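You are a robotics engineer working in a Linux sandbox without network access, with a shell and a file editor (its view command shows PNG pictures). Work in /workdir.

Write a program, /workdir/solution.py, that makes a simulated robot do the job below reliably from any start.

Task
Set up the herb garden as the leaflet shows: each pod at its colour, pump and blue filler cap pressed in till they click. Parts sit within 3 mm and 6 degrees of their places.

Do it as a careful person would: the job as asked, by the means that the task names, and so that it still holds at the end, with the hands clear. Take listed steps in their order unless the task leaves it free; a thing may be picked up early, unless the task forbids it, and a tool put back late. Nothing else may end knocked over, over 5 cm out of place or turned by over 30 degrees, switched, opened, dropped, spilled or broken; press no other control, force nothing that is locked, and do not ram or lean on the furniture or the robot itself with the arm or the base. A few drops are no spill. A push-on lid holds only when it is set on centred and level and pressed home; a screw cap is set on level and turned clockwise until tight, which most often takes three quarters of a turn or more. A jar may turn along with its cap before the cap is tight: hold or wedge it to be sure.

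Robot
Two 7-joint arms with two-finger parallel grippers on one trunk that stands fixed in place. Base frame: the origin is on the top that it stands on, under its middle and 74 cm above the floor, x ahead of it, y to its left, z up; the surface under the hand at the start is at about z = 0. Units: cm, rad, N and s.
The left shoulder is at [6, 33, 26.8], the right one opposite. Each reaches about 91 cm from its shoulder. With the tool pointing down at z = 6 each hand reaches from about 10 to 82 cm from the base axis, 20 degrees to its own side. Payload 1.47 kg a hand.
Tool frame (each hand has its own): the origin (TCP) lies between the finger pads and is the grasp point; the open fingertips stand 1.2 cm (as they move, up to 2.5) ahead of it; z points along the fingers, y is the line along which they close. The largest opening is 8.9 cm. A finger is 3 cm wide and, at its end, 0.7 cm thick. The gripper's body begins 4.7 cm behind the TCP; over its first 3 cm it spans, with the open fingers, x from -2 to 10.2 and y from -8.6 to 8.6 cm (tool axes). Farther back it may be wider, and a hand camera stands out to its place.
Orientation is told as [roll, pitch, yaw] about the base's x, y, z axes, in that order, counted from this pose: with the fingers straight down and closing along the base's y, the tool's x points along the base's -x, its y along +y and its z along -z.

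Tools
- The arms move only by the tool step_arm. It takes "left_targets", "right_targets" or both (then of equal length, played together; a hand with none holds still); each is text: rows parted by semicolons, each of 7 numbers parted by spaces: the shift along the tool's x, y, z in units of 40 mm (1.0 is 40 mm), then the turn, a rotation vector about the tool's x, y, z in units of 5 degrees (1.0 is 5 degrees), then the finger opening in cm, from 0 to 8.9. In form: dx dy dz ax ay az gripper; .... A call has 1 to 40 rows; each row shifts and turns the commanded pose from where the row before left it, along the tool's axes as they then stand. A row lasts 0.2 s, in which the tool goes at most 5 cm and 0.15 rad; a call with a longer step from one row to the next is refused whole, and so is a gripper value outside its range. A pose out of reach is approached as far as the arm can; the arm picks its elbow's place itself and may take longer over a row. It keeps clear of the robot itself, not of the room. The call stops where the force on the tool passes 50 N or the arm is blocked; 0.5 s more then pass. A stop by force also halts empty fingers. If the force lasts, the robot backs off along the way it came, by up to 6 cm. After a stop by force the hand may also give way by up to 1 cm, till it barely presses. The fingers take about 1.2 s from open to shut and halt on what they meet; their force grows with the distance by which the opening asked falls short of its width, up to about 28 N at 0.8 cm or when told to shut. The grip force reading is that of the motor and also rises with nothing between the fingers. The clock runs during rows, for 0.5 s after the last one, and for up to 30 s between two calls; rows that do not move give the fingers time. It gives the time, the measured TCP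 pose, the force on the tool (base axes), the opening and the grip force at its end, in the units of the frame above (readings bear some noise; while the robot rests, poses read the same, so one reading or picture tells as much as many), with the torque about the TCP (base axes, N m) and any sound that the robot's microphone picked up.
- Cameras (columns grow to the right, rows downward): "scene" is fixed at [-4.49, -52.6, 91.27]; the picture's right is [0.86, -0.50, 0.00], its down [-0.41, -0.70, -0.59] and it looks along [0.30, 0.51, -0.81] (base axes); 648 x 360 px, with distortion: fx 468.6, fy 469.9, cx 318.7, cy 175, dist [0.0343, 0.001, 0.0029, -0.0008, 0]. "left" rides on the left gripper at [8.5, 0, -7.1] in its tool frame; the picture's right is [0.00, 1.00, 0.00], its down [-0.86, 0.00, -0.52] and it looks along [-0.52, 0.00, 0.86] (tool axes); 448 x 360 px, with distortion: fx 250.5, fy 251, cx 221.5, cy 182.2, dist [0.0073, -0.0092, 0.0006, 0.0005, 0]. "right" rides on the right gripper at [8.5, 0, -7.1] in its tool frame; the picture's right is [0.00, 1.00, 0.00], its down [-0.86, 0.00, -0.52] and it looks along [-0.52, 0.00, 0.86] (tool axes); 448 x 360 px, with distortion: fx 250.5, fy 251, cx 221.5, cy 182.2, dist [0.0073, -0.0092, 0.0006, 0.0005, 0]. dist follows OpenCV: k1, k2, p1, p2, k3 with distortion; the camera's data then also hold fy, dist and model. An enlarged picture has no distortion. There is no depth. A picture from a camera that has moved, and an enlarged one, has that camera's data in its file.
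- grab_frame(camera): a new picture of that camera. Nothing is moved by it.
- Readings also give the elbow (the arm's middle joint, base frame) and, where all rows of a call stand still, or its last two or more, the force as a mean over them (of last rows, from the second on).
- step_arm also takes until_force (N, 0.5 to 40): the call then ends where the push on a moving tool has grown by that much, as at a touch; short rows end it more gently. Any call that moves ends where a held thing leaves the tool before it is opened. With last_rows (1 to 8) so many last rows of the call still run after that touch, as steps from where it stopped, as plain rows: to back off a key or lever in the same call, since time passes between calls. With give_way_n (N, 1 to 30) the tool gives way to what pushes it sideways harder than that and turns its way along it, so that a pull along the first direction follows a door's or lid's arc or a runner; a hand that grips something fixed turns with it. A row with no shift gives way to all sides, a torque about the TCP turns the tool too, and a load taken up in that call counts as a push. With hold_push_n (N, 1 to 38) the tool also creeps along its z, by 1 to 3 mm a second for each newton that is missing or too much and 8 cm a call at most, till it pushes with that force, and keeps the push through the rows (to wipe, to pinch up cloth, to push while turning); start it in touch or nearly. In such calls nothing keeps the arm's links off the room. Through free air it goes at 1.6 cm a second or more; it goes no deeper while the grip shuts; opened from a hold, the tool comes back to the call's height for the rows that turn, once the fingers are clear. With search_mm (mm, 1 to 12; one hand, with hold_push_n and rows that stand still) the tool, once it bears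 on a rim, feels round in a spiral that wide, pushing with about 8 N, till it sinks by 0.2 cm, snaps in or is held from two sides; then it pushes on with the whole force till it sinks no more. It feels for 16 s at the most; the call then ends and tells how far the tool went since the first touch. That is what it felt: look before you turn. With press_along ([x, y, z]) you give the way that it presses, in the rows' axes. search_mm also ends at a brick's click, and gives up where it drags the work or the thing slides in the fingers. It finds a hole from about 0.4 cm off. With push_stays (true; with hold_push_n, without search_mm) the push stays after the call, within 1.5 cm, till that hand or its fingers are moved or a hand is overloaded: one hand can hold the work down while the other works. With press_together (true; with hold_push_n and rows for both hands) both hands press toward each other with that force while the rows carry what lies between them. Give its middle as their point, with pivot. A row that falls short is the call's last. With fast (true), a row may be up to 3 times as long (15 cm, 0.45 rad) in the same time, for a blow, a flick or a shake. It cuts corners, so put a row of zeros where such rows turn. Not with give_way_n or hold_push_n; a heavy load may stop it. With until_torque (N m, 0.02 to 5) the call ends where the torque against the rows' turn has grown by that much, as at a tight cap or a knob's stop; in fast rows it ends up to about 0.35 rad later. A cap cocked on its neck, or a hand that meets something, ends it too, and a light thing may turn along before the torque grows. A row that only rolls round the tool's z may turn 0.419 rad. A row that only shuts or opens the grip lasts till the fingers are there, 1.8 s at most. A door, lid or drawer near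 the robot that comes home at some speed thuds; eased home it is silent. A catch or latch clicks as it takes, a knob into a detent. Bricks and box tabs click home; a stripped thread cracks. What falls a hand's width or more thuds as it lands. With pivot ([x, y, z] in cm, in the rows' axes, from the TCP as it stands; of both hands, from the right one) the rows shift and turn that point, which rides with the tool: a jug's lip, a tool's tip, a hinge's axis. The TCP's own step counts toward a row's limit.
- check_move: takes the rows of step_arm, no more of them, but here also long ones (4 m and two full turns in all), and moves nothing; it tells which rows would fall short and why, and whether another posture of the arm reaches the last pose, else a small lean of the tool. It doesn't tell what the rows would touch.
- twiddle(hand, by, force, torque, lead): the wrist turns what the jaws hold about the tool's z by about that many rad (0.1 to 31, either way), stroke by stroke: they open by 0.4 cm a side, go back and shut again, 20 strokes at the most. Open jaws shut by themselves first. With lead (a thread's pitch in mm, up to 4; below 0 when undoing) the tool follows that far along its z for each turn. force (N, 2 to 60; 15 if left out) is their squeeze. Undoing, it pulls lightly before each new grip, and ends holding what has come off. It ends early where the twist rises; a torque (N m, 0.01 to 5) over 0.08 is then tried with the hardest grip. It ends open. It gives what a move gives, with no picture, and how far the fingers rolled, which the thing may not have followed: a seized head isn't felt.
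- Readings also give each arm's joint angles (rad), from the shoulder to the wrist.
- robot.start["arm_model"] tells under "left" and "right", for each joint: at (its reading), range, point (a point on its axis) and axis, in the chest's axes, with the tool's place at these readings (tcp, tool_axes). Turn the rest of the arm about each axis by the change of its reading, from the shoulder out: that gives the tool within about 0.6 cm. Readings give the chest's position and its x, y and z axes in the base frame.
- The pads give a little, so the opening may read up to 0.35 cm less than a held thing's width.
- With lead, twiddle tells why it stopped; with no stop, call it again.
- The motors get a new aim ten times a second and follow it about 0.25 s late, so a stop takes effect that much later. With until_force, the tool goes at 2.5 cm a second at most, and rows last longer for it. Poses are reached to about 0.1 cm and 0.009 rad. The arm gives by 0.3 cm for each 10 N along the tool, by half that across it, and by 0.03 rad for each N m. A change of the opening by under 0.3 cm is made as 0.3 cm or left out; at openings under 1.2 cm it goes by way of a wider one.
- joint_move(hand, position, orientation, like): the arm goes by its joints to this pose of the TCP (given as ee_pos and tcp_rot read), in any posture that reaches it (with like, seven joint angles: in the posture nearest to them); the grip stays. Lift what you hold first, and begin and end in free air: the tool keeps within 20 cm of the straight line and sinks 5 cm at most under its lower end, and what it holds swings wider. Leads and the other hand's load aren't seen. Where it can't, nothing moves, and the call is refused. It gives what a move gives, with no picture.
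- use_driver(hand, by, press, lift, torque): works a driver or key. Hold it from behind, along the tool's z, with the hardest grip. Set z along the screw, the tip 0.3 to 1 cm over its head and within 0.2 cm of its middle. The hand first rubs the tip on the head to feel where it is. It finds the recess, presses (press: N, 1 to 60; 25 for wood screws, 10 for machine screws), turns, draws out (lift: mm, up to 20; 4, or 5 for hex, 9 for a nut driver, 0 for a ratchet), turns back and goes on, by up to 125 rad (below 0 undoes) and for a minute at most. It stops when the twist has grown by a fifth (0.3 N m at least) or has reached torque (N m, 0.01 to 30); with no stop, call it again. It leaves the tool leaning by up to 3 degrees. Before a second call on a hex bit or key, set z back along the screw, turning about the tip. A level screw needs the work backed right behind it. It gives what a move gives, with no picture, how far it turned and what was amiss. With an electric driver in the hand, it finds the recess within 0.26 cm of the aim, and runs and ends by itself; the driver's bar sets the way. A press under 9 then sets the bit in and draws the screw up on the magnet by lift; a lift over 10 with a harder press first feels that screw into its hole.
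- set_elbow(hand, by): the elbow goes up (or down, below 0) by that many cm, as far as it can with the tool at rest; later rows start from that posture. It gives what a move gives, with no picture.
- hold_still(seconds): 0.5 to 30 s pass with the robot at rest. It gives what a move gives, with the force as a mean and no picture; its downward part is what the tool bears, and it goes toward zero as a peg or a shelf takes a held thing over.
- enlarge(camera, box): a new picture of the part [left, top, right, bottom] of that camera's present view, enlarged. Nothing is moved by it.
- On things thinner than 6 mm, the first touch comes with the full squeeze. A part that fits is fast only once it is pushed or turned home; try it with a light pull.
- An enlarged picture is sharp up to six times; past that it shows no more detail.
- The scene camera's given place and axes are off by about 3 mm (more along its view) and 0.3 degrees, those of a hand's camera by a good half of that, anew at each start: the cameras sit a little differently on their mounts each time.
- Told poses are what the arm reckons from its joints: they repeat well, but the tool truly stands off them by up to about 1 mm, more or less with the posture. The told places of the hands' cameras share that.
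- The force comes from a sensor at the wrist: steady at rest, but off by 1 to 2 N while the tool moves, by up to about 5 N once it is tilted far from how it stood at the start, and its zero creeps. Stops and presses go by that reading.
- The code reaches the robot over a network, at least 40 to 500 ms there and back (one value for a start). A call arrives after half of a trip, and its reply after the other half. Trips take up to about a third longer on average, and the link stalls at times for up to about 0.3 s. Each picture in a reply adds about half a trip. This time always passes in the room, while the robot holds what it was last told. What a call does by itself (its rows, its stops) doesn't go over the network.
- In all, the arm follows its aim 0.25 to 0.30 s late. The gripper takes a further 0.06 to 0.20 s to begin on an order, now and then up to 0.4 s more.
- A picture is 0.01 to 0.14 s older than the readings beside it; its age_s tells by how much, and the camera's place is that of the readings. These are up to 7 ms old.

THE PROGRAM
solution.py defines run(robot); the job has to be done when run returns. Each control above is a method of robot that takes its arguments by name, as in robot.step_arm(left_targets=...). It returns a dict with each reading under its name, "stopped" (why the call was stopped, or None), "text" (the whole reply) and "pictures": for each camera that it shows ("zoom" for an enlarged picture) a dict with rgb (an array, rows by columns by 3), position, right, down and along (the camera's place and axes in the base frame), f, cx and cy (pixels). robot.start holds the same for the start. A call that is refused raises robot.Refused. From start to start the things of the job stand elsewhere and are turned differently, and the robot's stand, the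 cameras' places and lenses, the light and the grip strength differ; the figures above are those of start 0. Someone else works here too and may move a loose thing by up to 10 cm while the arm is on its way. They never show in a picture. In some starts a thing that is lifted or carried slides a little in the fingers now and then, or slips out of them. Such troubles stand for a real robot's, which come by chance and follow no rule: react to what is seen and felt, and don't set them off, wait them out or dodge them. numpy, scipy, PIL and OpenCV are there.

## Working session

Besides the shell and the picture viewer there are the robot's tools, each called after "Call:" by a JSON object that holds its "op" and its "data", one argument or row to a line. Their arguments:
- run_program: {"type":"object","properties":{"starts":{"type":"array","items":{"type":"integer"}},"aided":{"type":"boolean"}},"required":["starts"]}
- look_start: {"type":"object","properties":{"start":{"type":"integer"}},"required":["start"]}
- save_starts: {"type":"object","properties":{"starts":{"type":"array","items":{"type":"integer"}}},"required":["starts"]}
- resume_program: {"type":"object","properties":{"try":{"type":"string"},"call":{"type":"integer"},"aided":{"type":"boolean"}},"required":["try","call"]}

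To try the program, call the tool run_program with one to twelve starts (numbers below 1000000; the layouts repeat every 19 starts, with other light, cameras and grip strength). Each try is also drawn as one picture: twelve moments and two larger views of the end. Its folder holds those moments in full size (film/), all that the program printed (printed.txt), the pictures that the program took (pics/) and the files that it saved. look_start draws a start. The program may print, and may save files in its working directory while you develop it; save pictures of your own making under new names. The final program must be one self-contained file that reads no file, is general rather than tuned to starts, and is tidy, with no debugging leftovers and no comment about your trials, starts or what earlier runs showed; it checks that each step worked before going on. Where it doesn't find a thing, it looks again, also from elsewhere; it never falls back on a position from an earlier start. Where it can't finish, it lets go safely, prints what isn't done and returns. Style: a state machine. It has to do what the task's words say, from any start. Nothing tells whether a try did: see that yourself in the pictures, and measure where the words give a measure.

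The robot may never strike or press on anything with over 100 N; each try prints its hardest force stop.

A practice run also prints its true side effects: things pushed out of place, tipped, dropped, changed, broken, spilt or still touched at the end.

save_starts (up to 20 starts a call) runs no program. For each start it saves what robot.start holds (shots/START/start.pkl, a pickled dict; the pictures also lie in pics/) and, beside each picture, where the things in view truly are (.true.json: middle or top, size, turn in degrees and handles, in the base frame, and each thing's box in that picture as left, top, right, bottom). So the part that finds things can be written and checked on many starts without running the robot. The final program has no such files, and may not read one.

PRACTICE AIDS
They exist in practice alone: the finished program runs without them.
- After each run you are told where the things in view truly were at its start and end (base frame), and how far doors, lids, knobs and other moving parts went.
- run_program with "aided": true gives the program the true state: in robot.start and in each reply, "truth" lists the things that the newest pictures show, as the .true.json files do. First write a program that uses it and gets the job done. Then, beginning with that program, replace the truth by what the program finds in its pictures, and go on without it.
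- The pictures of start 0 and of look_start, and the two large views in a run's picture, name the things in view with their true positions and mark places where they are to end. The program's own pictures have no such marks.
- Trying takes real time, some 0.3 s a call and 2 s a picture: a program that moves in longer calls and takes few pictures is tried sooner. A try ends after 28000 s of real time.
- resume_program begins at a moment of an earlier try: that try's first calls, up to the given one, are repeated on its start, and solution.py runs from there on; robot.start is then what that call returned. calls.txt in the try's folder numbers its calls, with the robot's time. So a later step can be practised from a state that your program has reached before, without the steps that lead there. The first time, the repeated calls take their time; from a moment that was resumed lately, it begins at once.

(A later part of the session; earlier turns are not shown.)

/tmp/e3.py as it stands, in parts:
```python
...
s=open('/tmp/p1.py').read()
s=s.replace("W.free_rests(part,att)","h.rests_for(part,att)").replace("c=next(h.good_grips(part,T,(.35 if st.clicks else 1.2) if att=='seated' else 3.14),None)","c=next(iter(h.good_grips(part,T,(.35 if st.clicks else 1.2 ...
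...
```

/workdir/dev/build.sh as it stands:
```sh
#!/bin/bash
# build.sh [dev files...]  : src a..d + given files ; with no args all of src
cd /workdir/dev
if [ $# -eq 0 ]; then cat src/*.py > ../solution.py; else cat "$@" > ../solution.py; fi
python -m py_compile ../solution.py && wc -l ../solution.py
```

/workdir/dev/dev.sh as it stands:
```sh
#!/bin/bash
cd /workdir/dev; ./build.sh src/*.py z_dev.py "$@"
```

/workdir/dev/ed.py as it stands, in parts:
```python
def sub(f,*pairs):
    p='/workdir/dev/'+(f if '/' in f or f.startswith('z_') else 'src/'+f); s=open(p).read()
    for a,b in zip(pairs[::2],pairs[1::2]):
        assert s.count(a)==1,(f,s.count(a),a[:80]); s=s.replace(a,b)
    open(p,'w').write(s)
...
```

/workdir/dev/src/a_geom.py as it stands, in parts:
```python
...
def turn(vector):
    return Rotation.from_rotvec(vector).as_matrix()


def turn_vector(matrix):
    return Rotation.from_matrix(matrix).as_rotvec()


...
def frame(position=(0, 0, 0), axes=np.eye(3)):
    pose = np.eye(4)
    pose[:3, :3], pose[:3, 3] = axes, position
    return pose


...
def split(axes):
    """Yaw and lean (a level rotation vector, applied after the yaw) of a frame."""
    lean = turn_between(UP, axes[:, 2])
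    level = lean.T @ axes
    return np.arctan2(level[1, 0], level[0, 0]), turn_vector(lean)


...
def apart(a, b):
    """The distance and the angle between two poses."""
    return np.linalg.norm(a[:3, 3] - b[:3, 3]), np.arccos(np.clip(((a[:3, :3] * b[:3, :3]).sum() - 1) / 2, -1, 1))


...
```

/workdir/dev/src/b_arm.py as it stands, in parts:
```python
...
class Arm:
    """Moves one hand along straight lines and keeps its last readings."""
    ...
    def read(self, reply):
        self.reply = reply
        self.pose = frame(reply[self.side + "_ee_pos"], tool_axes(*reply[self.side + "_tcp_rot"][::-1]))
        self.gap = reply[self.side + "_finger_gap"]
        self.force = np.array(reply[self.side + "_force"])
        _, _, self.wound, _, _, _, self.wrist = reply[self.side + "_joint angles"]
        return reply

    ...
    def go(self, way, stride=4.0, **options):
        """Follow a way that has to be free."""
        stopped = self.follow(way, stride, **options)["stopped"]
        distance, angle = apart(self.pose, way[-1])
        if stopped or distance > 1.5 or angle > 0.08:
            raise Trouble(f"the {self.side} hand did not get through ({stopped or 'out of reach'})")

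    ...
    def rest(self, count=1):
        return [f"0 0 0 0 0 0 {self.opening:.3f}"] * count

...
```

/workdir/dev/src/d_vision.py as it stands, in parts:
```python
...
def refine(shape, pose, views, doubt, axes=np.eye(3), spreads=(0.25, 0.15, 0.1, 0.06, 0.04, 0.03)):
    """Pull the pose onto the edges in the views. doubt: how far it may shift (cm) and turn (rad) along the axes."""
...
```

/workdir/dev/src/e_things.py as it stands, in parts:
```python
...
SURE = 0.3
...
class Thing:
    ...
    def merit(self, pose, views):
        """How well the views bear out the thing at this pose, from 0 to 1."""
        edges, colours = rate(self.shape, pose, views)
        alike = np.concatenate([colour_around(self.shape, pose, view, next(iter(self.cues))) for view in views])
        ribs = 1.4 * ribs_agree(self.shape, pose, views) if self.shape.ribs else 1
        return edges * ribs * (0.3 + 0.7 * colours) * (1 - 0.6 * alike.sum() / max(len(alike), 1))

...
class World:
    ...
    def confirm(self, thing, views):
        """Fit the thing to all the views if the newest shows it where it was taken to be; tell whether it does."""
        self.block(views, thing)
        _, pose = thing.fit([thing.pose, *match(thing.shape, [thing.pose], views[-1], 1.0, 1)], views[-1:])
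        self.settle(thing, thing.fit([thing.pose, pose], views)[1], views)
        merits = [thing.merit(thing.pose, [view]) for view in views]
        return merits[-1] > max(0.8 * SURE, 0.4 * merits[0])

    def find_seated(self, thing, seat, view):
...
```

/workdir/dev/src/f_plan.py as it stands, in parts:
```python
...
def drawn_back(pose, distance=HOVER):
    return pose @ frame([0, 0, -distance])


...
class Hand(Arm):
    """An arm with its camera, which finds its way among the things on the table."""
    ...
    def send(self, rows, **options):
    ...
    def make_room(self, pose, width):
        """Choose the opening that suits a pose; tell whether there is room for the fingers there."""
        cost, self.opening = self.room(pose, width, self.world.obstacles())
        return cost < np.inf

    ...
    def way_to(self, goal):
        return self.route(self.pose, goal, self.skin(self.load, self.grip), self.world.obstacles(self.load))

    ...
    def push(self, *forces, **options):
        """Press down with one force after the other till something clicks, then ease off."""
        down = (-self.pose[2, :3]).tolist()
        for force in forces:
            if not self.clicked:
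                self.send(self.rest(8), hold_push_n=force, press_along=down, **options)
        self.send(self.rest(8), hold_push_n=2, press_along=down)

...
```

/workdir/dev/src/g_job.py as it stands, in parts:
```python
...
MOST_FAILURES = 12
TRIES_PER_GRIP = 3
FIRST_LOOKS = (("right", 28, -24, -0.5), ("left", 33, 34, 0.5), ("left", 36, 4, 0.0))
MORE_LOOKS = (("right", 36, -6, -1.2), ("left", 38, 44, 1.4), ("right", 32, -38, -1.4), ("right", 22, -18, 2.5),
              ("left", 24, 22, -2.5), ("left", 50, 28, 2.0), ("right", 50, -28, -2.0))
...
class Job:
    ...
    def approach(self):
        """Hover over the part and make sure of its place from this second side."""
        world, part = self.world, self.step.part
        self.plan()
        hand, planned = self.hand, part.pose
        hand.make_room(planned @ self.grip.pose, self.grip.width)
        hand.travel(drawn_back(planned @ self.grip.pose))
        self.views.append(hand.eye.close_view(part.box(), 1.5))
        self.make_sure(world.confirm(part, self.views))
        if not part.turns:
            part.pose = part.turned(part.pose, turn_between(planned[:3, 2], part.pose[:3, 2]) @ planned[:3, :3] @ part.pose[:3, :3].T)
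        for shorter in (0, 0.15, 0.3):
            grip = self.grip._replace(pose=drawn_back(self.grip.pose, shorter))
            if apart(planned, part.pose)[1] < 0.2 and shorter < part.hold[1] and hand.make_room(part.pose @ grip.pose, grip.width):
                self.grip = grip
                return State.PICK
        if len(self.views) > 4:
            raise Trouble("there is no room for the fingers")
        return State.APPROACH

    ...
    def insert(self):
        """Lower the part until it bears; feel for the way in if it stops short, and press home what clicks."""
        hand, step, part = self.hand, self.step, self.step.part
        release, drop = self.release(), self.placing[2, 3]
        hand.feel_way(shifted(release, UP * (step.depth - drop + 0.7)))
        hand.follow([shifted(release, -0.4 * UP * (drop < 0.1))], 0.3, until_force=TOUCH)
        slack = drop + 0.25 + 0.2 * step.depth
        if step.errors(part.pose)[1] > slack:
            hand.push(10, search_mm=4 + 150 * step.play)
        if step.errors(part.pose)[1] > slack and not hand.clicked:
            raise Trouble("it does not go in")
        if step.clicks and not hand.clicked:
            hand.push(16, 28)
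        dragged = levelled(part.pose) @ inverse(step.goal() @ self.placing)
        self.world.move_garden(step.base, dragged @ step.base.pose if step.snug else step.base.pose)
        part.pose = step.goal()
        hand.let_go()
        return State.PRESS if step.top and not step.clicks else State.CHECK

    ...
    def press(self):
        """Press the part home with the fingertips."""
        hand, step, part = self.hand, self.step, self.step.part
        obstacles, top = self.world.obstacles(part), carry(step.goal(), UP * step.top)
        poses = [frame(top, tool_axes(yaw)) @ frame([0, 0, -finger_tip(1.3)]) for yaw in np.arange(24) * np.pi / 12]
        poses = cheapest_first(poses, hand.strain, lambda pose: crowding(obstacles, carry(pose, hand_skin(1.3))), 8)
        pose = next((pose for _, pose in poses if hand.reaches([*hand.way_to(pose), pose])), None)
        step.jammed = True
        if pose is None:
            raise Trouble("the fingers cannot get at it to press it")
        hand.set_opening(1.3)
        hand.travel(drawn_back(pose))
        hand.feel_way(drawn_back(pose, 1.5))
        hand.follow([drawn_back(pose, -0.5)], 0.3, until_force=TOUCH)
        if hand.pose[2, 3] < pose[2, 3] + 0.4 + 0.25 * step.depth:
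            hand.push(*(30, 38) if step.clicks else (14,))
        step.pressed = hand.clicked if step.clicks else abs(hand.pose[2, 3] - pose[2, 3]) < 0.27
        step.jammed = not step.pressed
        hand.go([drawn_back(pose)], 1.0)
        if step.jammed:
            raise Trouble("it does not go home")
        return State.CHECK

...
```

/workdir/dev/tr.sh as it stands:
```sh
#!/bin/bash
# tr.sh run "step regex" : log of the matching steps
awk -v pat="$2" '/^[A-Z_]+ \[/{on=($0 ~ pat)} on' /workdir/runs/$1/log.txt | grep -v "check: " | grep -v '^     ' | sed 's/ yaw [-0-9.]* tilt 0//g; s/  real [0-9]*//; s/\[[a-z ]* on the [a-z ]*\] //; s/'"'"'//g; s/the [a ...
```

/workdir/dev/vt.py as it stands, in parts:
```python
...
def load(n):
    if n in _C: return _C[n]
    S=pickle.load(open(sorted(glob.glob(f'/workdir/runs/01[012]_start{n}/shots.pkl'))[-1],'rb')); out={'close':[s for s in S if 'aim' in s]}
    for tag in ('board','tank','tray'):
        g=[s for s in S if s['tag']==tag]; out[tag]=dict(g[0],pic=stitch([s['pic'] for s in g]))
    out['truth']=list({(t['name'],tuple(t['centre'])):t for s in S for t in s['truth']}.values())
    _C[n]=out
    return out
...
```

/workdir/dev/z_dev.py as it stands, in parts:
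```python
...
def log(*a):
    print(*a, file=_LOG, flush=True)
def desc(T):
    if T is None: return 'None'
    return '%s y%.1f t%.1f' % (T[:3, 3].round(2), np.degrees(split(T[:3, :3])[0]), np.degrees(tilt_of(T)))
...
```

```bash
cd /workdir/dev; cat > /tmp/e.py <<'E'
exec(open('/workdir/dev/ed.py').read())
sub('src/e_things.py','''        merits = [thing.merit(thing.pose, [view]) for view in views]
        return merits[-1] > max(0.8 * SURE, 0.4 * merits[0])
''','''        first, newest = (thing.merit(refine(thing.shape, thing.pose, [view], (0.1, 0.1, 0.1, 0.002, 0.002, 0.002)), [view])
                         for view in (views[0], views[-1]))
        return newest > max(0.8 * SURE, 0.4 * first)
''')
sub('src/g_job.py','''        for shorter in (0, 0.15, 0.3):
            grip = self.grip._replace(pose=drawn_back(self.grip.pose, shorter))
            if apart(planned, part.pose)[1] < 0.2 and shorter < part.hold[1] and hand.make_room(part.pose @ grip.pose, grip.width):
''','''        distance, angle = apart(planned, part.pose)
        for shorter in (0, 0.15, 0.3) if distance < 0.8 and angle < 0.2 else ():
            grip = self.grip._replace(pose=drawn_back(self.grip.pose, shorter))
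            if shorter < part.hold[1] and hand.make_room(part.pose @ grip.pose, grip.width):
''','hand.push(16, 28)','hand.push(*CLICK_FORCES[:-1])','hand.push(*(30, 38) if step.clicks else (14,))','hand.push(*CLICK_FORCES[:None if step.clicks else 1])',
'TRIES_PER_GRIP = 3\n','TRIES_PER_GRIP = 3\nCLICK_FORCES = (14, 21, 27, 33, 38)\n')
E
cat ed.py; python /tmp/e.py; ./dev.sh
```

```text
def sub(f,*pairs):
    p='/workdir/dev/'+(f if '/' in f or f.startswith('z_') else 'src/'+f); s=open(p).read()
    for a,b in zip(pairs[::2],pairs[1::2]):
        assert s.count(a)==1,(f,s.count(a),a[:80]); s=s.replace(a,b)
    open(p,'w').write(s)
def between(f,a,b,new):
    p='/workdir/dev/src/'+f; s=open(p).read(); i=s.index(a); j=s.index(b,i) if b else len(s)
    open(p,'w').write(s[:i]+new+s[j:])
1970 ../solution.py
```

Call:
{"op": "run_program", "data": {
  "starts": [54,55,56,50],
  "aided": true
}}

```text
start 54: the program ran to its end; ended at 840 s after 465 calls; force stops 0; side effects: none; picture: runs/024_start54/film.png
truly, at the start (base frame, cm): herb garden tank middle [37.7, 6.8, 3.6], turned 76.0 degrees; garden deck middle [46.5, 40.9, 2.6], turned 160.0 degrees; green basil pod middle [38.2, -12.7, 3.1], turned -90.0 degrees; seeded peat cone middle [30.7, -12.6, 3.1], turned -90.0 degrees; sprouting dome middle [20.3, -8.9, 2.0], turned -38.0 degrees; purple thyme pod middle [38.2, -18.3, 3.1], turned -90.0 degrees; seeded peat cone middle [28.3, -17.7, 3.1], turned -2.0 degrees; sprouting dome middle [23.2, -18.2, 2.3], turned -90.0 degrees; yellow chives pod middle [38.2, -23.9, 3.1], turned -90.0 degrees; seeded peat cone middle [26.1, -13.4, 3.1], turned -176.0 degrees; sprouting dome middle [20.0, -37.2, 2.0], turned -78.0 degrees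; red chilli pod middle [38.2, -29.5, 3.1], turned -90.0 degrees; seeded peat cone middle [30.7, -29.4, 3.1], turned -90.0 degrees; sprouting dome middle [24.8, -28.2, 2.3], turned 130.0 degrees; lamp post middle [29.9, 27.9, 8.0], turned -90.0 degrees; grow lamp hood middle [25.3, 35.9, 3.0], turned -90.0 degrees
truly, at the end (base frame, cm): herb garden tank middle [37.7, 6.8, 3.6], turned 76.0 degrees; garden deck middle [38.9, 6.4, 8.2], turned 76.0 degrees; green basil pod middle [38.4, -2.4, 7.0], turned -88.0 degrees; seeded peat cone middle [38.3, -2.3, 7.6], turned -82.0 degrees; sprouting dome middle [39.8, 3.3, 10.0], turned -26.0 degrees; purple thyme pod middle [39.8, 3.3, 7.0], turned -80.0 degrees; seeded peat cone middle [39.9, 3.2, 7.6], turned 10.0 degrees; sprouting dome middle [41.2, 8.9, 10.0], turned -154.0 degrees; yellow chives pod middle [41.3, 8.9, 7.0], turned 18.0 degrees; sprouting dome middle [38.4, -2.4, 10.0], turned -125.0 degrees; red chilli pod middle [42.7, 14.5, 7.0], turned -90.0 degrees; seeded peat cone middle [42.7, 14.5, 7.6], turned -93.0 degrees; sprouting dome middle [42.6, 14.4, 10.0], turned 102.0 degrees; lamp post middle [33.1, 8.0, 12.0], turned -104.0 degrees; grow lamp hood middle [37.5, 6.8, 18.0], turned 76.0 degrees; blue filler cap middle [38.5, 15.5, 8.1], turned 62.0 degrees
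The herb garden is set up.

start 55: the program ran to its end; ended at 870 s after 515 calls; force stops 0; side effects: none; picture: runs/024_start55/film.png
truly, at the start (base frame, cm): herb garden tank middle [40.1, 11.8, 3.6], turned -69.0 degrees; garden deck middle [42.4, 40.7, 2.8], turned -89.0 degrees; green basil pod middle [41.6, -7.9, 3.1], turned -89.0 degrees; seeded peat cone middle [37.0, -8.8, 3.1], turned 87.0 degrees; sprouting dome middle [29.1, -6.0, 2.3], turned -83.0 degrees; purple thyme pod middle [41.7, -13.5, 3.1], turned -89.0 degrees; seeded peat cone middle [34.2, -13.7, 3.1], turned -89.0 degrees; sprouting dome middle [26.7, -13.9, 2.3], turned -89.0 degrees; yellow chives pod middle [41.8, -19.1, 3.1], turned -89.0 degrees; seeded peat cone middle [36.6, -17.9, 3.1], turned 98.0 degrees; sprouting dome middle [26.0, -22.2, 2.3], turned -92.0 degrees; red chilli pod middle [42.0, -24.7, 3.1], turned -89.0 degrees; seeded peat cone middle [34.5, -24.9, 3.1], turned -89.0 degrees; sprouting dome middle [42.7, -31.7, 2.3], turned 133.0 degrees; lamp post middle [32.1, 32.4, 8.0], turned -89.0 degrees; grow lamp hood middle [27.3, 40.3, 3.0], turned -89.0 degrees
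truly, at the end (base frame, cm): herb garden tank middle [40.0, 11.7, 3.6], turned -69.0 degrees; garden deck middle [39.0, 11.4, 8.2], turned -69.0 degrees; green basil pod middle [34.4, 18.9, 7.0], turned -84.0 degrees; seeded peat cone middle [40.7, 2.6, 7.6], turned 99.0 degrees; sprouting dome middle [38.5, 8.2, 10.0], turned -10.0 degrees; purple thyme pod middle [36.5, 13.5, 7.0], turned -22.0 degrees; sprouting dome middle [36.4, 13.5, 10.0], turned -25.0 degrees; yellow chives pod middle [38.5, 8.1, 7.0], turned -140.0 degrees; sprouting dome middle [40.6, 2.8, 10.0], turned -87.0 degrees; red chilli pod middle [40.6, 2.7, 7.0], turned -94.0 degrees; seeded peat cone middle [34.4, 18.8, 7.6], turned -87.0 degrees; sprouting dome middle [34.5, 18.9, 10.0], turned 163.0 degrees; lamp post middle [44.5, 13.4, 12.0], turned -69.0 degrees; grow lamp hood middle [40.2, 11.8, 18.0], turned -69.0 degrees; garden pump middle [40.6, 11.9, 3.3], turned -69.0 degrees; blue filler cap middle [44.6, 4.2, 8.1], turned 79.0 degrees
hood on the post: it does not go in
The herb garden is set up.

start 56: the program ran to its end; ended at 896 s after 483 calls; force stops 0; side effects: none; picture: runs/024_start56/film.png
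truly, at the start (base frame, cm): herb garden tank middle [27.7, -0.8, 3.6], turned 77.0 degrees; garden deck middle [40.7, 29.5, 2.8], turned -86.0 degrees; green basil pod middle [39.5, -19.3, 3.1], turned -88.0 degrees; seeded peat cone middle [32.0, -19.6, 3.1], turned -88.0 degrees; sprouting dome middle [19.5, -19.3, 2.0], turned 122.0 degrees; purple thyme pod middle [39.7, -24.9, 3.1], turned -88.0 degrees; seeded peat cone middle [32.2, -25.2, 3.1], turned -88.0 degrees; yellow chives pod middle [39.9, -30.5, 3.1], turned -88.0 degrees; seeded peat cone middle [32.4, -30.8, 3.1], turned -88.0 degrees; sprouting dome middle [21.6, -28.4, 2.3], turned 15.0 degrees; red chilli pod middle [40.0, -36.1, 3.1], turned -88.0 degrees; seeded peat cone middle [30.0, -35.5, 3.1], turned 144.0 degrees; sprouting dome middle [25.0, -36.6, 2.3], turned -88.0 degrees; lamp post middle [30.7, 20.8, 8.0], turned -86.0 degrees; grow lamp hood middle [25.6, 28.5, 3.0], turned -86.0 degrees; blue filler cap middle [35.2, -44.9, 1.0], turned -3.0 degrees
truly, at the end (base frame, cm): herb garden tank middle [27.7, -0.8, 3.6], turned 77.0 degrees; garden deck middle [28.9, -1.0, 8.2], turned 77.0 degrees; green basil pod middle [28.5, -9.8, 7.0], turned -87.0 degrees; seeded peat cone middle [29.8, -4.0, 7.6], turned -101.0 degrees; sprouting dome middle [29.8, -4.1, 10.0], turned -179.0 degrees; purple thyme pod middle [29.8, -4.1, 7.0], turned -55.0 degrees; seeded peat cone middle [31.2, 1.6, 7.6], turned -76.0 degrees; sprouting dome middle [31.2, 1.6, 10.0], turned -82.0 degrees; yellow chives pod middle [31.2, 1.5, 7.0], turned 51.0 degrees; seeded peat cone middle [32.6, 7.1, 7.6], turned -82.0 degrees; sprouting dome middle [28.6, -9.7, 10.0], turned 30.0 degrees; red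 chilli pod middle [32.5, 7.1, 7.0], turned -54.0 degrees; seeded peat cone middle [28.5, -9.7, 7.6], turned 142.0 degrees; sprouting dome middle [32.5, 7.0, 10.0], turned -102.0 degrees; lamp post middle [23.0, 0.3, 12.0], turned -103.0 degrees; grow lamp hood middle [27.5, -0.7, 18.0], turned 77.0 degrees
The herb garden is set up.

start 50: the program ran to its end; ended at 903 s after 529 calls; force stops 0; side effects: none; picture: runs/024_start50/film.png
truly, at the start (base frame, cm): herb garden tank middle [36.3, 1.4, 3.6], turned -88.0 degrees; garden deck middle [40.0, 29.6, 2.8], turned -92.0 degrees; green basil pod middle [36.5, -18.8, 3.1], turned -92.0 degrees; seeded peat cone middle [29.0, -18.6, 3.1], turned -92.0 degrees; sprouting dome middle [18.9, -13.7, 1.9], turned -148.0 degrees; purple thyme pod middle [36.4, -24.4, 3.1], turned -92.0 degrees; seeded peat cone middle [28.9, -24.2, 3.1], turned -92.0 degrees; sprouting dome middle [18.9, -22.2, 2.3], turned 48.0 degrees; yellow chives pod middle [36.2, -30.0, 3.1], turned -92.0 degrees; seeded peat cone middle [25.8, -30.0, 3.1], turned -172.0 degrees; sprouting dome middle [21.2, -29.6, 2.3], turned -92.0 degrees; red chilli pod middle [36.0, -35.6, 3.1], turned -92.0 degrees; seeded peat cone middle [28.5, -35.4, 3.1], turned -92.0 degrees; sprouting dome middle [21.0, -35.2, 2.3], turned -92.0 degrees; lamp post middle [29.3, 21.9, 8.0], turned -92.0 degrees; grow lamp hood middle [24.9, 30.1, 3.0], turned -92.0 degrees
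truly, at the end (base frame, cm): herb garden tank middle [36.0, 1.3, 3.6], turned -88.0 degrees; garden deck middle [34.8, 1.2, 8.2], turned -88.0 degrees; green basil pod middle [32.9, 9.9, 7.0], turned -89.0 degrees; seeded peat cone middle [33.7, -7.7, 7.6], turned -93.0 degrees; sprouting dome middle [32.9, 9.8, 10.0], turned -151.0 degrees; purple thyme pod middle [33.2, 4.0, 7.0], turned -45.0 degrees; seeded peat cone middle [33.3, -1.6, 7.6], turned -89.0 degrees; sprouting dome middle [33.3, -1.6, 10.0], turned 77.0 degrees; yellow chives pod middle [33.3, -1.7, 7.0], turned 26.0 degrees; seeded peat cone middle [33.1, 4.1, 7.6], turned -158.0 degrees; sprouting dome middle [33.2, 4.0, 10.0], turned 174.0 degrees; red chilli pod middle [33.6, -7.6, 7.0], turned -89.0 degrees; seeded peat cone middle [32.9, 9.9, 7.6], turned -94.0 degrees; sprouting dome middle [33.5, -7.6, 10.0], turned -147.0 degrees; lamp post middle [40.8, 1.4, 12.0], turned -88.0 degrees; grow lamp hood middle [36.2, 1.3, 18.0], turned -88.0 degrees
dome on the yellow pod: the fingers missed the dome
dome on the yellow pod: it is not where it was
The herb garden is set up.
```

```bash
cd /workdir; ls; ls shots | head -3; ls shots/0 shots/0/pics start0/pics; python -c "
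import json
d=json.load(open('shots/0/pics/000_left.true.json'))
print(json.dumps(d)[:1800])"; cd dev; ./tr.sh 024_start55 "(AIM|ALIGN|INSERT) .hood"
```

```text
__pycache__
dev
pics
runs
shots
solution.py
start0
0
1
10
shots/0:
pics
start.pkl

shots/0/pics:
000_left.json
000_left.png
000_left.true.json
000_right.json
000_right.png
000_right.true.json
000_scene.json
000_scene.png
000_scene.true.json

start0/pics:
000_left.json
000_left.png
000_right.json
000_right.png
000_scene.json
000_scene.png
{"time_s": 0.0, "things": [{"name": "herb garden tank", "centre": [25.1, 4.2, 3.6], "size": [24.0, 12.4, 7.2], "yaw": 179.0, "tilt": 0, "foot_top_z": [0.0, 7.2], "box": [125, -3, 235, 96]}, {"name": "garden deck", "centre": [39.5, 34.4, 2.8], "size": [24.0, 10.0, 3.5], "yaw": -93.0, "tilt": 0, "foot_top_z": [1.0, 4.5], "box": [302, 64, 453, 138]}, {"name": "green basil pod", "centre": [34.6, -13.9, 3.1], "size": [4.0, 4.0, 4.3], "yaw": -93.0, "tilt": 0, "foot_top_z": [0.9, 5.2], "box": [42, 57, 75, 88]}, {"name": "seeded peat cone", "centre": [24.6, -13.7, 3.1], "size": [2.4, 2.4, 4.6], "yaw": 148.0, "tilt": 0, "foot_top_z": [0.8, 5.4]}, {"name": "sprouting dome", "centre": [14.6, -10.9, 2.0], "size": [4.0, 4.0, 3.0], "yaw": -147.0, "tilt": 16, "foot_top_z": [-0.2, 4.2]}, {"name": "purple thyme pod", "centre": [34.3, -19.5, 3.1], "size": [4.0, 4.0, 4.3], "yaw": -93.0, "tilt": 0, "foot_top_z": [0.9, 5.2], "box": [2, 54, 36, 86]}, {"name": "seeded peat cone", "centre": [24.3, -19.2, 3.1], "size": [2.4, 2.4, 4.6], "yaw": -101.0, "tilt": 0, "foot_top_z": [0.8, 5.4]}, {"name": "yellow chives pod", "centre": [34.0, -25.1, 3.1], "size": [4.0, 4.0, 4.3], "yaw": -93.0, "tilt": 0, "foot_top_z": [0.9, 5.2], "box": [-9, 63, -4, 82]}, {"name": "seeded peat cone", "centre": [29.2, -19.2, 3.1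], "size": [2.4, 2.4, 4.6], "yaw": 42.0, "tilt": 0, "foot_top_z": [0.8, 5.4], "box": [-8, 17, 28, 39]}, {"name": "sprouting dome", "centre": [19.0, -24.2, 2.3], "size": [4.0, 4.0, 3.0], "yaw": -93.0, "tilt": 0, "foot_top_z": [0.8, 3.8]}, {"name": "red chilli pod", "centre": [33.7, -30.7, 3.1], "size": [4.0, 4.0, 4.3], "yaw": -93.0, "tilt": 0, "foot_top_z": [0.9, 5.2]}, {"name": "seeded peat cone", "centre": [26.2, -30.2, 3.1], "size": [2.4, 2.4, 4.6], "yaw": -93.0, "tilt": 0, "foot_top_z": [0.8, 5
AIM left call 471
 follow v96 deck True merit 0.46 [0.04 0.01 0. ] [0. 0. 0.3]
 in hand v97 True merit 0.45 [-0.09 0.02 0.16] [-0.7 -0.2 -0.9]
 tank [39. 11.24 -0. ] y-68.7 t0.1 TRUE d[ 0.12 -0.03 0. ] | part TRUE d[ 0.63 -1.57 -0.24]
ALIGN left call 477
 in hand v98 True merit 0.32 [-0.04 0.01 0.04] [-0. 0. -0.]
 adjust v98 post rate 0.76 [ 0.01 -0.05 0. ] [0. 0. 0.] TRUE d[ 0.13 -0.08 0. ]
 tank [39.01 11.19 -0. ] y-68.7 t0.1 TRUE d[ 0.13 -0.08 0. ] | part TRUE d[ 0.08 -0.03 -0.21] yaw -69.0 tilt 1
INSERT left call 481
 #484 t806 {until_force: 5.0} [44.84 13.3 23.39] F[0.2 0.8 0. ] gap 2.2 STOP | touch {}
 #485 t824 {hold_push_n: 10, search_mm: 7.0} [44.81 12.75 23.45] F[0.2 2. 5.9] gap 2.2 | {went: [-0.05, -0.57, 0.05]}
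 #486 t826 {hold_push_n: 2} [44.58 12.72 23.45] F[0.1 1. 0. ] gap 2.2 | 
 !! TROUBLE Trouble it does not go in
AIM left call 487
 #489 t830 {} [44.27 14.75 27.76] F[-0.5 0.4 -1.6] gap 2.2 | 
 follow v99 deck True merit 0.63 [-0.03 0.06 0. ] [ 0. 0. -0.]
 in hand v100 True merit 0.45 [ 0.04 -0.01 -0.03] [ 0. -0. -0.1]
 tank [38.98 11.25 -0. ] y-68.8 t0.1 TRUE d[ 0.1 -0.02 0. ] | part TRUE d[ 0.54 -1.39 -0.22] yaw -69.0 tilt 1
ALIGN left call 493
 in hand v101 True merit 0.34 [-0.03 0. 0.02] [ 0. 0. -0.]
 adjust v101 post rate 0.75 [-0.02 -0.07 0. ] [0. 0. 0.] TRUE d[ 0.08 -0.1 0. ]
 tank [38.97 11.17 -0. ] y-68.7 t0.1 TRUE d[ 0.08 -0.1 0. ] | part TRUE d[ 0.08 0.01 -0.18] yaw -70.0 tilt 1
INSERT left call 497
 let go: errors [ 0.01 -0.29 0. ] F [-0.6 1.6 1.5]
```

View /workdir/start0/pics/000_scene.png

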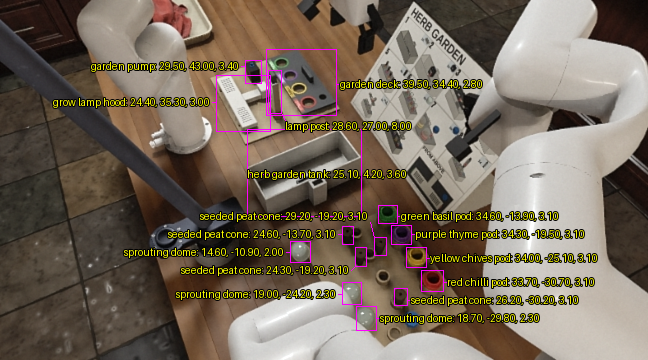

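```bash
cd /workdir/runs; grep -H -B2 "TROUBLE Slipped" */log.txt | grep -v "^--" | cut -c1-190; grep -h "in hand" 02[234]*/log.txt | awk '{gsub(/[\[\]]/," "); if ($7*$7+$8*$8+$9*$9>0.09) print}'
```

```text
015_start2/log.txt-SET_ASIDE [pump on the tank] left call 84  real 210
015_start2/log.txt-   #86 t100 {} [58.61 46.13 16.43] F[-2.3  0.8  0.1] gap 0.7 STOP | the held thing left the tool; the commanded pose is now the  {'heard': 'thud'}
015_start2/log.txt:  !! TROUBLE Slipped the pump slipped out of the fingers
017_start2/log.txt-   #536 t868 {'until_force': 5.0} [18.86  3.69 10.95] F[-0.4 -0.3 -0.5] gap 2.77  |  {'stops so far': 1}
017_start2/log.txt-   #537 t870 {'hold_push_n': 16} [18.96  3.97 10.62] F[-1.9 -3.8 15.5] gap 1.99  |  {'stops so far': 1}
017_start2/log.txt:  !! TROUBLE Slipped the cap slipped out of the fingers
017_start26/log.txt-   #334 check: left hand would fall short: row 7 (row 7: joint 1 at its end (1 is at the shoulder); short by 6.4 cm and 0.0 rad; another posture 
017_start26/log.txt-   #336 t585 {} [20.25  2.6  16.09] F[-1.9  2.1  0.2] gap 0.0 STOP | the held thing left the tool; the commanded pose is now the  {}
017_start26/log.txt:  !! TROUBLE Slipped the cone slipped out of the fingers
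018_start26/log.txt-AIM [dome on the yellow pod] right call 391  real 1134
018_start26/log.txt-   #393 t662 {} [ 40.55 -13.44  16.99] F[ 0.3  0.  -0.5] gap 0.0 STOP | the held thing left the tool; the commanded pose is now the  {'heard': 'thud'}
018_start26/log.txt:  !! TROUBLE Slipped the dome slipped out of the fingers
022_start46/log.txt-PICK [pump on the tank] left call 100  real 408
022_start46/log.txt-   #104 t225 {} [25.9  55.92  7.59] F[-0.6  0.2  0.1] gap 1.84 STOP | the held thing left the tool; the commanded pose is now the  {}
022_start46/log.txt:  !! TROUBLE Slipped the pump slipped out of the fingers
022_start46/log.txt-AIM [cap on the deck] right call 519  real 1683
022_start46/log.txt-   #521 t947 {} [ 33.6  -16.51  16.36] F[ 0.6  0.3 -0.6] gap 0.0 STOP | the held thing left the tool; the commanded pose is now the  {'heard': 'thud'}
022_start46/log.txt:  !! TROUBLE Slipped the cap slipped out of the fingers
  in hand v81 True merit 0.50  -0.07  0.01 -0.47   -0.3 -3.   0.2 
  in hand v42 True merit 0.83   0.07 -0.02  0.34   -0. -0.  0. 
  in hand v88 True merit 0.22  -0.44 -0.05 -0.31    0.3 -3.1 -0.1 
  in hand v65 True merit 0.57  -0.49  0.   -0.1     -0.3 -17.    0.2 
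  in hand v91 True merit 0.33   0.12 -0.    0.29   -0.2  0.4 -0.3 
```

```bash
cd /workdir/dev; cat > z_drop.py <<'E'


# ---- DEV ONLY: fault injection (let go in mid-carry)
import zlib
_CFG = eval(open('/workdir/dev/drop.txt').read())
_DROPS = []
_travel = Hand.travel
def travel(self, goal):
    job = _JOB[0]
    if not _DROPS:
        rng = np.random.default_rng(zlib.crc32(str(job.robot.start['left_ee_pos']).encode()) + _CFG['seed'])
        w = np.array([_CFG['weights'][s.parts[0].name.split()[-1]] for s in job.steps], float)
        _DROPS.append({int(k): rng.uniform(0.1, 1) for k in rng.choice(17, _CFG['count'], replace=False, p=w / w.sum())})
        log('DROPS', {job.steps[k].name: round(v, 2) for k, v in sorted(_DROPS[0].items())})
    k = job.steps.index(job.step)
    if self.load and job.to_seat and k in _DROPS[0]:
        share = _DROPS[0].pop(k)
        first, *across = self.way_to(goal); way = [first, *across, goal]
        x = share * (len(way) - 1); n = min(int(x), len(way) - 2); a, b = way[n], way[n + 1]
        mid = frame(a[:3, 3] + (x - n) * (b - a)[:3, 3], a[:3, :3] @ turn((x - n) * turn_vector(a[:3, :3].T @ b[:3, :3])))
        self.go([first, *way[:n + 1], mid], 3.5)
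        log('  DROP', self.load.name, desc(self.load.pose))
        self.opening = self.gap + 0.5; Arm.send(self, self.rest(2))
        self.opening = 0.0; self.send(self.rest(2))
    return _travel(self, goal)
Hand.travel = travel
E
echo "dict(seed=1,count=5,weights=dict(pump=2,deck=2,pod=1,cone=1,dome=1,cap=1,post=3,hood=3))" > drop.txt; ./dev.sh z_drop.py
```

```text
1996 ../solution.py
```

Call:
{"op": "run_program", "data": {
  "starts": [57,58,60,62],
  "aided": true
}}

```text
start 57: the program ran to its end; ended at 870 s after 618 calls; force stops 0; side effects: none; picture: runs/025_start57/film.png
truly, at the start (base frame, cm): herb garden tank middle [25.1, 4.2, 3.6], turned 179.0 degrees; garden deck middle [39.5, 34.4, 2.8], turned -93.0 degrees; green basil pod middle [34.6, -13.9, 3.1], turned -93.0 degrees; seeded peat cone middle [24.6, -13.7, 3.1], turned 148.0 degrees; sprouting dome middle [14.6, -10.9, 2.0], turned -147.0 degrees; purple thyme pod middle [34.3, -19.5, 3.1], turned -93.0 degrees; seeded peat cone middle [24.3, -19.2, 3.1], turned -101.0 degrees; sprouting dome middle [16.5, -37.9, 2.0], turned 97.0 degrees; yellow chives pod middle [34.0, -25.1, 3.1], turned -93.0 degrees; seeded peat cone middle [29.2, -19.2, 3.1], turned 42.0 degrees; sprouting dome middle [19.0, -24.2, 2.3], turned -93.0 degrees; red chilli pod middle [33.7, -30.7, 3.1], turned -93.0 degrees; seeded peat cone middle [26.2, -30.2, 3.1], turned -93.0 degrees; sprouting dome middle [18.7, -29.8, 2.3], turned -93.0 degrees; lamp post middle [28.6, 27.0, 8.0], turned -93.0 degrees; grow lamp hood middle [24.4, 35.3, 3.0], turned -93.0 degrees
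truly, at the end (base frame, cm): herb garden tank middle [24.9, 4.4, 3.6], turned 178.0 degrees; garden deck middle [25.0, 5.7, 8.2], turned 178.0 degrees; green basil pod middle [33.7, 6.9, 7.0], turned -96.0 degrees; sprouting dome middle [14.6, -10.9, 2.0], turned -147.0 degrees; purple thyme pod middle [28.0, 7.2, 7.0], turned -107.0 degrees; seeded peat cone middle [33.7, 6.9, 7.6], turned -77.0 degrees; sprouting dome middle [16.5, -37.9, 2.0], turned 97.0 degrees; yellow chives pod middle [22.1, 7.5, 7.0], turned -105.0 degrees; seeded peat cone middle [28.1, 7.3, 7.6], turned 31.0 degrees; sprouting dome middle [19.0, -24.2, 2.3], turned -93.0 degrees; red chilli pod middle [16.4, 7.5, 7.0], turned -123.0 degrees; seeded peat cone middle [22.2, 7.5, 7.6], turned -135.0 degrees; sprouting dome middle [18.6, -29.8, 2.3], turned -93.0 degrees; lamp post middle [28.6, 27.0, 8.0], turned -93.0 degrees; grow lamp hood middle [24.4, 35.3, 3.0], turned -93.0 degrees; garden pump middle [24.9, 3.8, 3.3], turned 178.0 degrees
yellow pod on the deck: the yellow pod slipped out of the fingers
cone on the green pod: the cone slipped out of the fingers
cone on the green pod: it is not where it was
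cone on the purple pod: the cone slipped out of the fingers
cone on the purple pod: the cone slipped out of the fingers
cone on the purple pod: it is not where it was
cone on the purple pod: it is not where it was
cone on the purple pod: it is not where it was
cone on the purple pod: neither hand can get at it
cone on the red pod: neither hand can get at it
cone on the red pod: it is not where it was
cone on the red pod: the right hand cannot bring its camera there
cone on the red pod: the right hand cannot bring its camera there
cone on the red pod: the right hand cannot bring its camera there
cone on the red pod: the right hand cannot bring its camera there
cone on the red pod: the right hand cannot bring its camera there
cone on the red pod: the right hand cannot bring its camera there
cone on the red pod: the right hand cannot bring its camera there
cone on the red pod: the right hand cannot bring its camera there
cone on the red pod: the right hand cannot bring its camera there
cone on the red pod: the right hand cannot bring its camera there
cone on the red pod: the right hand did not get through (out of reach)
Not done: cone on the red pod; dome on the green pod; dome on the purple pod; dome on the yellow pod; dome on the red pod; cap on the deck; post on the tank; hood on the post

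start 58: the program ran to its end; ended at 1280 s after 674 calls; force stops 0; side effects: hg dome3 on the floor; picture: runs/025_start58/film.png
truly, at the start (base frame, cm): herb garden tank middle [25.8, 15.7, 3.6], turned 34.0 degrees; garden deck middle [37.6, 46.4, 2.8], turned -85.0 degrees; green basil pod middle [39.7, -2.1, 3.1], turned -85.0 degrees; seeded peat cone middle [32.2, -2.7, 3.1], turned -85.0 degrees; sprouting dome middle [26.5, -1.0, 2.3], turned -176.0 degrees; purple thyme pod middle [40.1, -7.7, 3.1], turned -85.0 degrees; seeded peat cone middle [32.7, -8.3, 3.1], turned -85.0 degrees; sprouting dome middle [42.8, -25.1, 2.3], turned 7.0 degrees; yellow chives pod middle [40.6, -13.2, 3.1], turned -85.0 degrees; seeded peat cone middle [27.3, -13.8, 3.1], turned -129.0 degrees; sprouting dome middle [20.7, -12.6, 2.1], turned 120.0 degrees; red chilli pod middle [41.1, -18.8, 3.1], turned -85.0 degrees; seeded peat cone middle [33.6, -19.5, 3.1], turned -85.0 degrees; sprouting dome middle [26.1, -20.1, 2.3], turned -85.0 degrees; lamp post middle [27.8, 37.6, 8.0], turned -85.0 degrees; grow lamp hood middle [22.6, 45.1, 3.0], turned -85.0 degrees
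truly, at the end (base frame, cm): herb garden tank middle [25.4, 15.8, 3.6], turned 36.0 degrees; garden deck middle [26.1, 14.9, 8.2], turned 36.0 degrees; green basil pod middle [20.1, 8.6, 7.0], turned -79.0 degrees; seeded peat cone middle [29.3, 15.4, 7.6], turned -85.0 degrees; sprouting dome middle [29.4, 15.2, 10.0], turned -161.0 degrees; purple thyme pod middle [24.7, 12.0, 7.0], turned -95.0 degrees; seeded peat cone middle [34.2, 18.6, 7.6], turned -76.0 degrees; sprouting dome middle [24.8, 12.0, 10.0], turned 126.0 degrees; yellow chives pod middle [29.4, 15.3, 7.0], turned -10.0 degrees; seeded peat cone middle [24.7, 12.0, 7.6], turned -140.0 degrees; sprouting dome middle [20.1, 8.6, 10.0], turned 128.0 degrees; red chilli pod middle [34.2, 18.7, 7.0], turned -92.0 degrees; seeded peat cone middle [20.0, 8.6, 7.6], turned -45.0 degrees; lamp post middle [27.8, 37.6, 8.0], turned -85.0 degrees; grow lamp hood middle [22.6, 45.1, 3.0], turned -85.0 degrees; garden pump middle [25.1, 16.3, 3.3], turned -144.0 degrees
cone on the purple pod: the cone slipped out of the fingers
dome on the red pod: the dome slipped out of the fingers
dome on the red pod: it is not where it was
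dome on the red pod: it is not where it was
dome on the red pod: it is not where it was
dome on the red pod: it is not where it was
dome on the red pod: it is not where it was
dome on the red pod: it is not where it was
dome on the red pod: it is not where it was
dome on the red pod: neither hand can get at it
dome on the red pod: it is not where it was
dome on the red pod: neither hand can get at it
dome on the red pod: it is not where it was
Not done: dome on the red pod; cap on the deck; post on the tank; hood on the post

start 60: the program ran to its end; ended at 644 s after 305 calls; force stops 0; side effects: none; picture: runs/025_start60/film.png
truly, at the start (base frame, cm): herb garden tank middle [32.9, 4.0, 3.6], turned -150.0 degrees; garden deck middle [48.0, 39.6, 2.6], turned 3.0 degrees; green basil pod middle [40.8, -14.7, 3.1], turned -88.0 degrees; seeded peat cone middle [33.3, -14.9, 3.1], turned -88.0 degrees; sprouting dome middle [20.5, -13.0, 1.9], turned -52.0 degrees; purple thyme pod middle [40.9, -20.3, 3.1], turned -88.0 degrees; seeded peat cone middle [30.7, -20.4, 3.1], turned 113.0 degrees; sprouting dome middle [27.2, -14.1, 2.3], turned -17.0 degrees; yellow chives pod middle [41.1, -25.9, 3.1], turned -88.0 degrees; seeded peat cone middle [33.6, -26.1, 3.1], turned -88.0 degrees; sprouting dome middle [27.6, -31.5, 2.3], turned -111.0 degrees; red chilli pod middle [41.2, -31.5, 3.1], turned -88.0 degrees; seeded peat cone middle [33.7, -31.7, 3.1], turned -88.0 degrees; sprouting dome middle [35.9, -40.2, 2.0], turned 114.0 degrees; lamp post middle [32.5, 26.1, 8.0], turned -86.0 degrees; grow lamp hood middle [27.4, 33.8, 3.0], turned -86.0 degrees
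truly, at the end (base frame, cm): herb garden tank middle [32.9, 4.0, 3.6], turned -150.0 degrees; garden deck middle [48.0, 39.6, 2.6], turned 3.0 degrees; green basil pod middle [40.8, -14.7, 3.1], turned -88.0 degrees; seeded peat cone middle [33.3, -14.9, 3.1], turned -88.0 degrees; sprouting dome middle [20.5, -13.0, 1.9], turned -52.0 degrees; purple thyme pod middle [40.9, -20.3, 3.1], turned -88.0 degrees; seeded peat cone middle [30.7, -20.4, 3.1], turned 113.0 degrees; sprouting dome middle [27.2, -14.1, 2.3], turned -17.0 degrees; yellow chives pod middle [41.1, -25.9, 3.1], turned -88.0 degrees; seeded peat cone middle [33.6, -26.1, 3.1], turned -88.0 degrees; sprouting dome middle [27.6, -31.5, 2.3], turned -111.0 degrees; red chilli pod middle [41.2, -31.5, 3.1], turned -88.0 degrees; seeded peat cone middle [33.7, -31.7, 3.1], turned -88.0 degrees; sprouting dome middle [35.9, -40.2, 2.0], turned 114.0 degrees; lamp post middle [32.5, 26.1, 8.0], turned -86.0 degrees; grow lamp hood middle [27.4, 33.8, 3.0], turned -86.0 degrees
pump on the tank: the pump slipped out of the fingers
Not done: pump on the tank; deck on the tank; green pod on the deck; purple pod on the deck; yellow pod on the deck; red pod on the deck; cone on the green pod; cone on the purple pod; cone on the yellow pod; cone on the red pod; dome on the green pod; dome on the purple pod; dome on the yellow pod; dome on the red pod; cap on the deck; post on the tank; hood on the post

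start 62: the program ran to its end; ended at 1633 s after 867 calls; force stops 0; side effects: none; picture: runs/025_start62/film.png
truly, at the start (base frame, cm): herb garden tank middle [39.2, -3.3, 3.6], turned -97.0 degrees; garden deck middle [44.3, 26.1, 2.8], turned -93.0 degrees; green basil pod middle [39.4, -22.2, 3.1], turned -93.0 degrees; seeded peat cone middle [34.8, -21.3, 3.1], turned -175.0 degrees; sprouting dome middle [24.3, -16.7, 1.9], turned 162.0 degrees; purple thyme pod middle [39.0, -27.8, 3.1], turned -93.0 degrees; seeded peat cone middle [32.9, -29.9, 3.1], turned 156.0 degrees; sprouting dome middle [24.1, -26.9, 2.3], turned -93.0 degrees; yellow chives pod middle [38.7, -33.4, 3.1], turned -93.0 degrees; seeded peat cone middle [33.2, -34.3, 3.1], turned 177.0 degrees; sprouting dome middle [24.0, -37.2, 2.3], turned -171.0 degrees; red chilli pod middle [38.4, -38.9, 3.1], turned -93.0 degrees; seeded peat cone middle [30.9, -38.5, 3.1], turned -93.0 degrees; sprouting dome middle [42.3, -46.3, 1.9], turned 96.0 degrees; lamp post middle [33.3, 18.8, 8.0], turned -93.0 degrees; grow lamp hood middle [29.2, 27.0, 3.0], turned -93.0 degrees
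truly, at the end (base frame, cm): herb garden tank middle [39.2, -3.3, 3.6], turned -97.0 degrees; garden deck middle [42.8, 17.0, 6.0], turned -92.0 degrees; green basil pod middle [39.4, -22.2, 3.1], turned -93.0 degrees; seeded peat cone middle [34.8, -21.3, 3.1], turned -175.0 degrees; sprouting dome middle [24.3, -16.7, 1.9], turned 162.0 degrees; purple thyme pod middle [39.0, -27.8, 3.1], turned -93.0 degrees; seeded peat cone middle [32.9, -29.9, 3.1], turned 156.0 degrees; sprouting dome middle [24.1, -26.9, 2.3], turned -93.0 degrees; yellow chives pod middle [38.7, -33.4, 3.1], turned -93.0 degrees; seeded peat cone middle [33.2, -34.3, 3.1], turned 177.0 degrees; sprouting dome middle [24.0, -37.2, 2.3], turned -171.0 degrees; red chilli pod middle [38.4, -38.9, 3.1], turned -93.0 degrees; seeded peat cone middle [30.9, -38.5, 3.1], turned -93.0 degrees; sprouting dome middle [42.3, -46.3, 1.9], turned 96.0 degrees; lamp post middle [33.3, 18.8, 8.0], turned -93.0 degrees; grow lamp hood middle [29.2, 27.0, 3.0], turned -93.0 degrees
deck on the tank: the deck slipped out of the fingers
deck on the tank: it is nowhere to be seen
deck on the tank: it is nowhere to be seen
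deck on the tank: it is nowhere to be seen
deck on the tank: it is nowhere to be seen
deck on the tank: it is nowhere to be seen
deck on the tank: it is nowhere to be seen
deck on the tank: it is nowhere to be seen
deck on the tank: it is nowhere to be seen
deck on the tank: it is nowhere to be seen
deck on the tank: it is nowhere to be seen
deck on the tank: it is nowhere to be seen
Not done: deck on the tank; green pod on the deck; purple pod on the deck; yellow pod on the deck; red pod on the deck; cone on the green pod; cone on the purple pod; cone on the yellow pod; cone on the red pod; dome on the green pod; dome on the purple pod; dome on the yellow pod; dome on the red pod; cap on the deck; post on the tank; hood on the post
```

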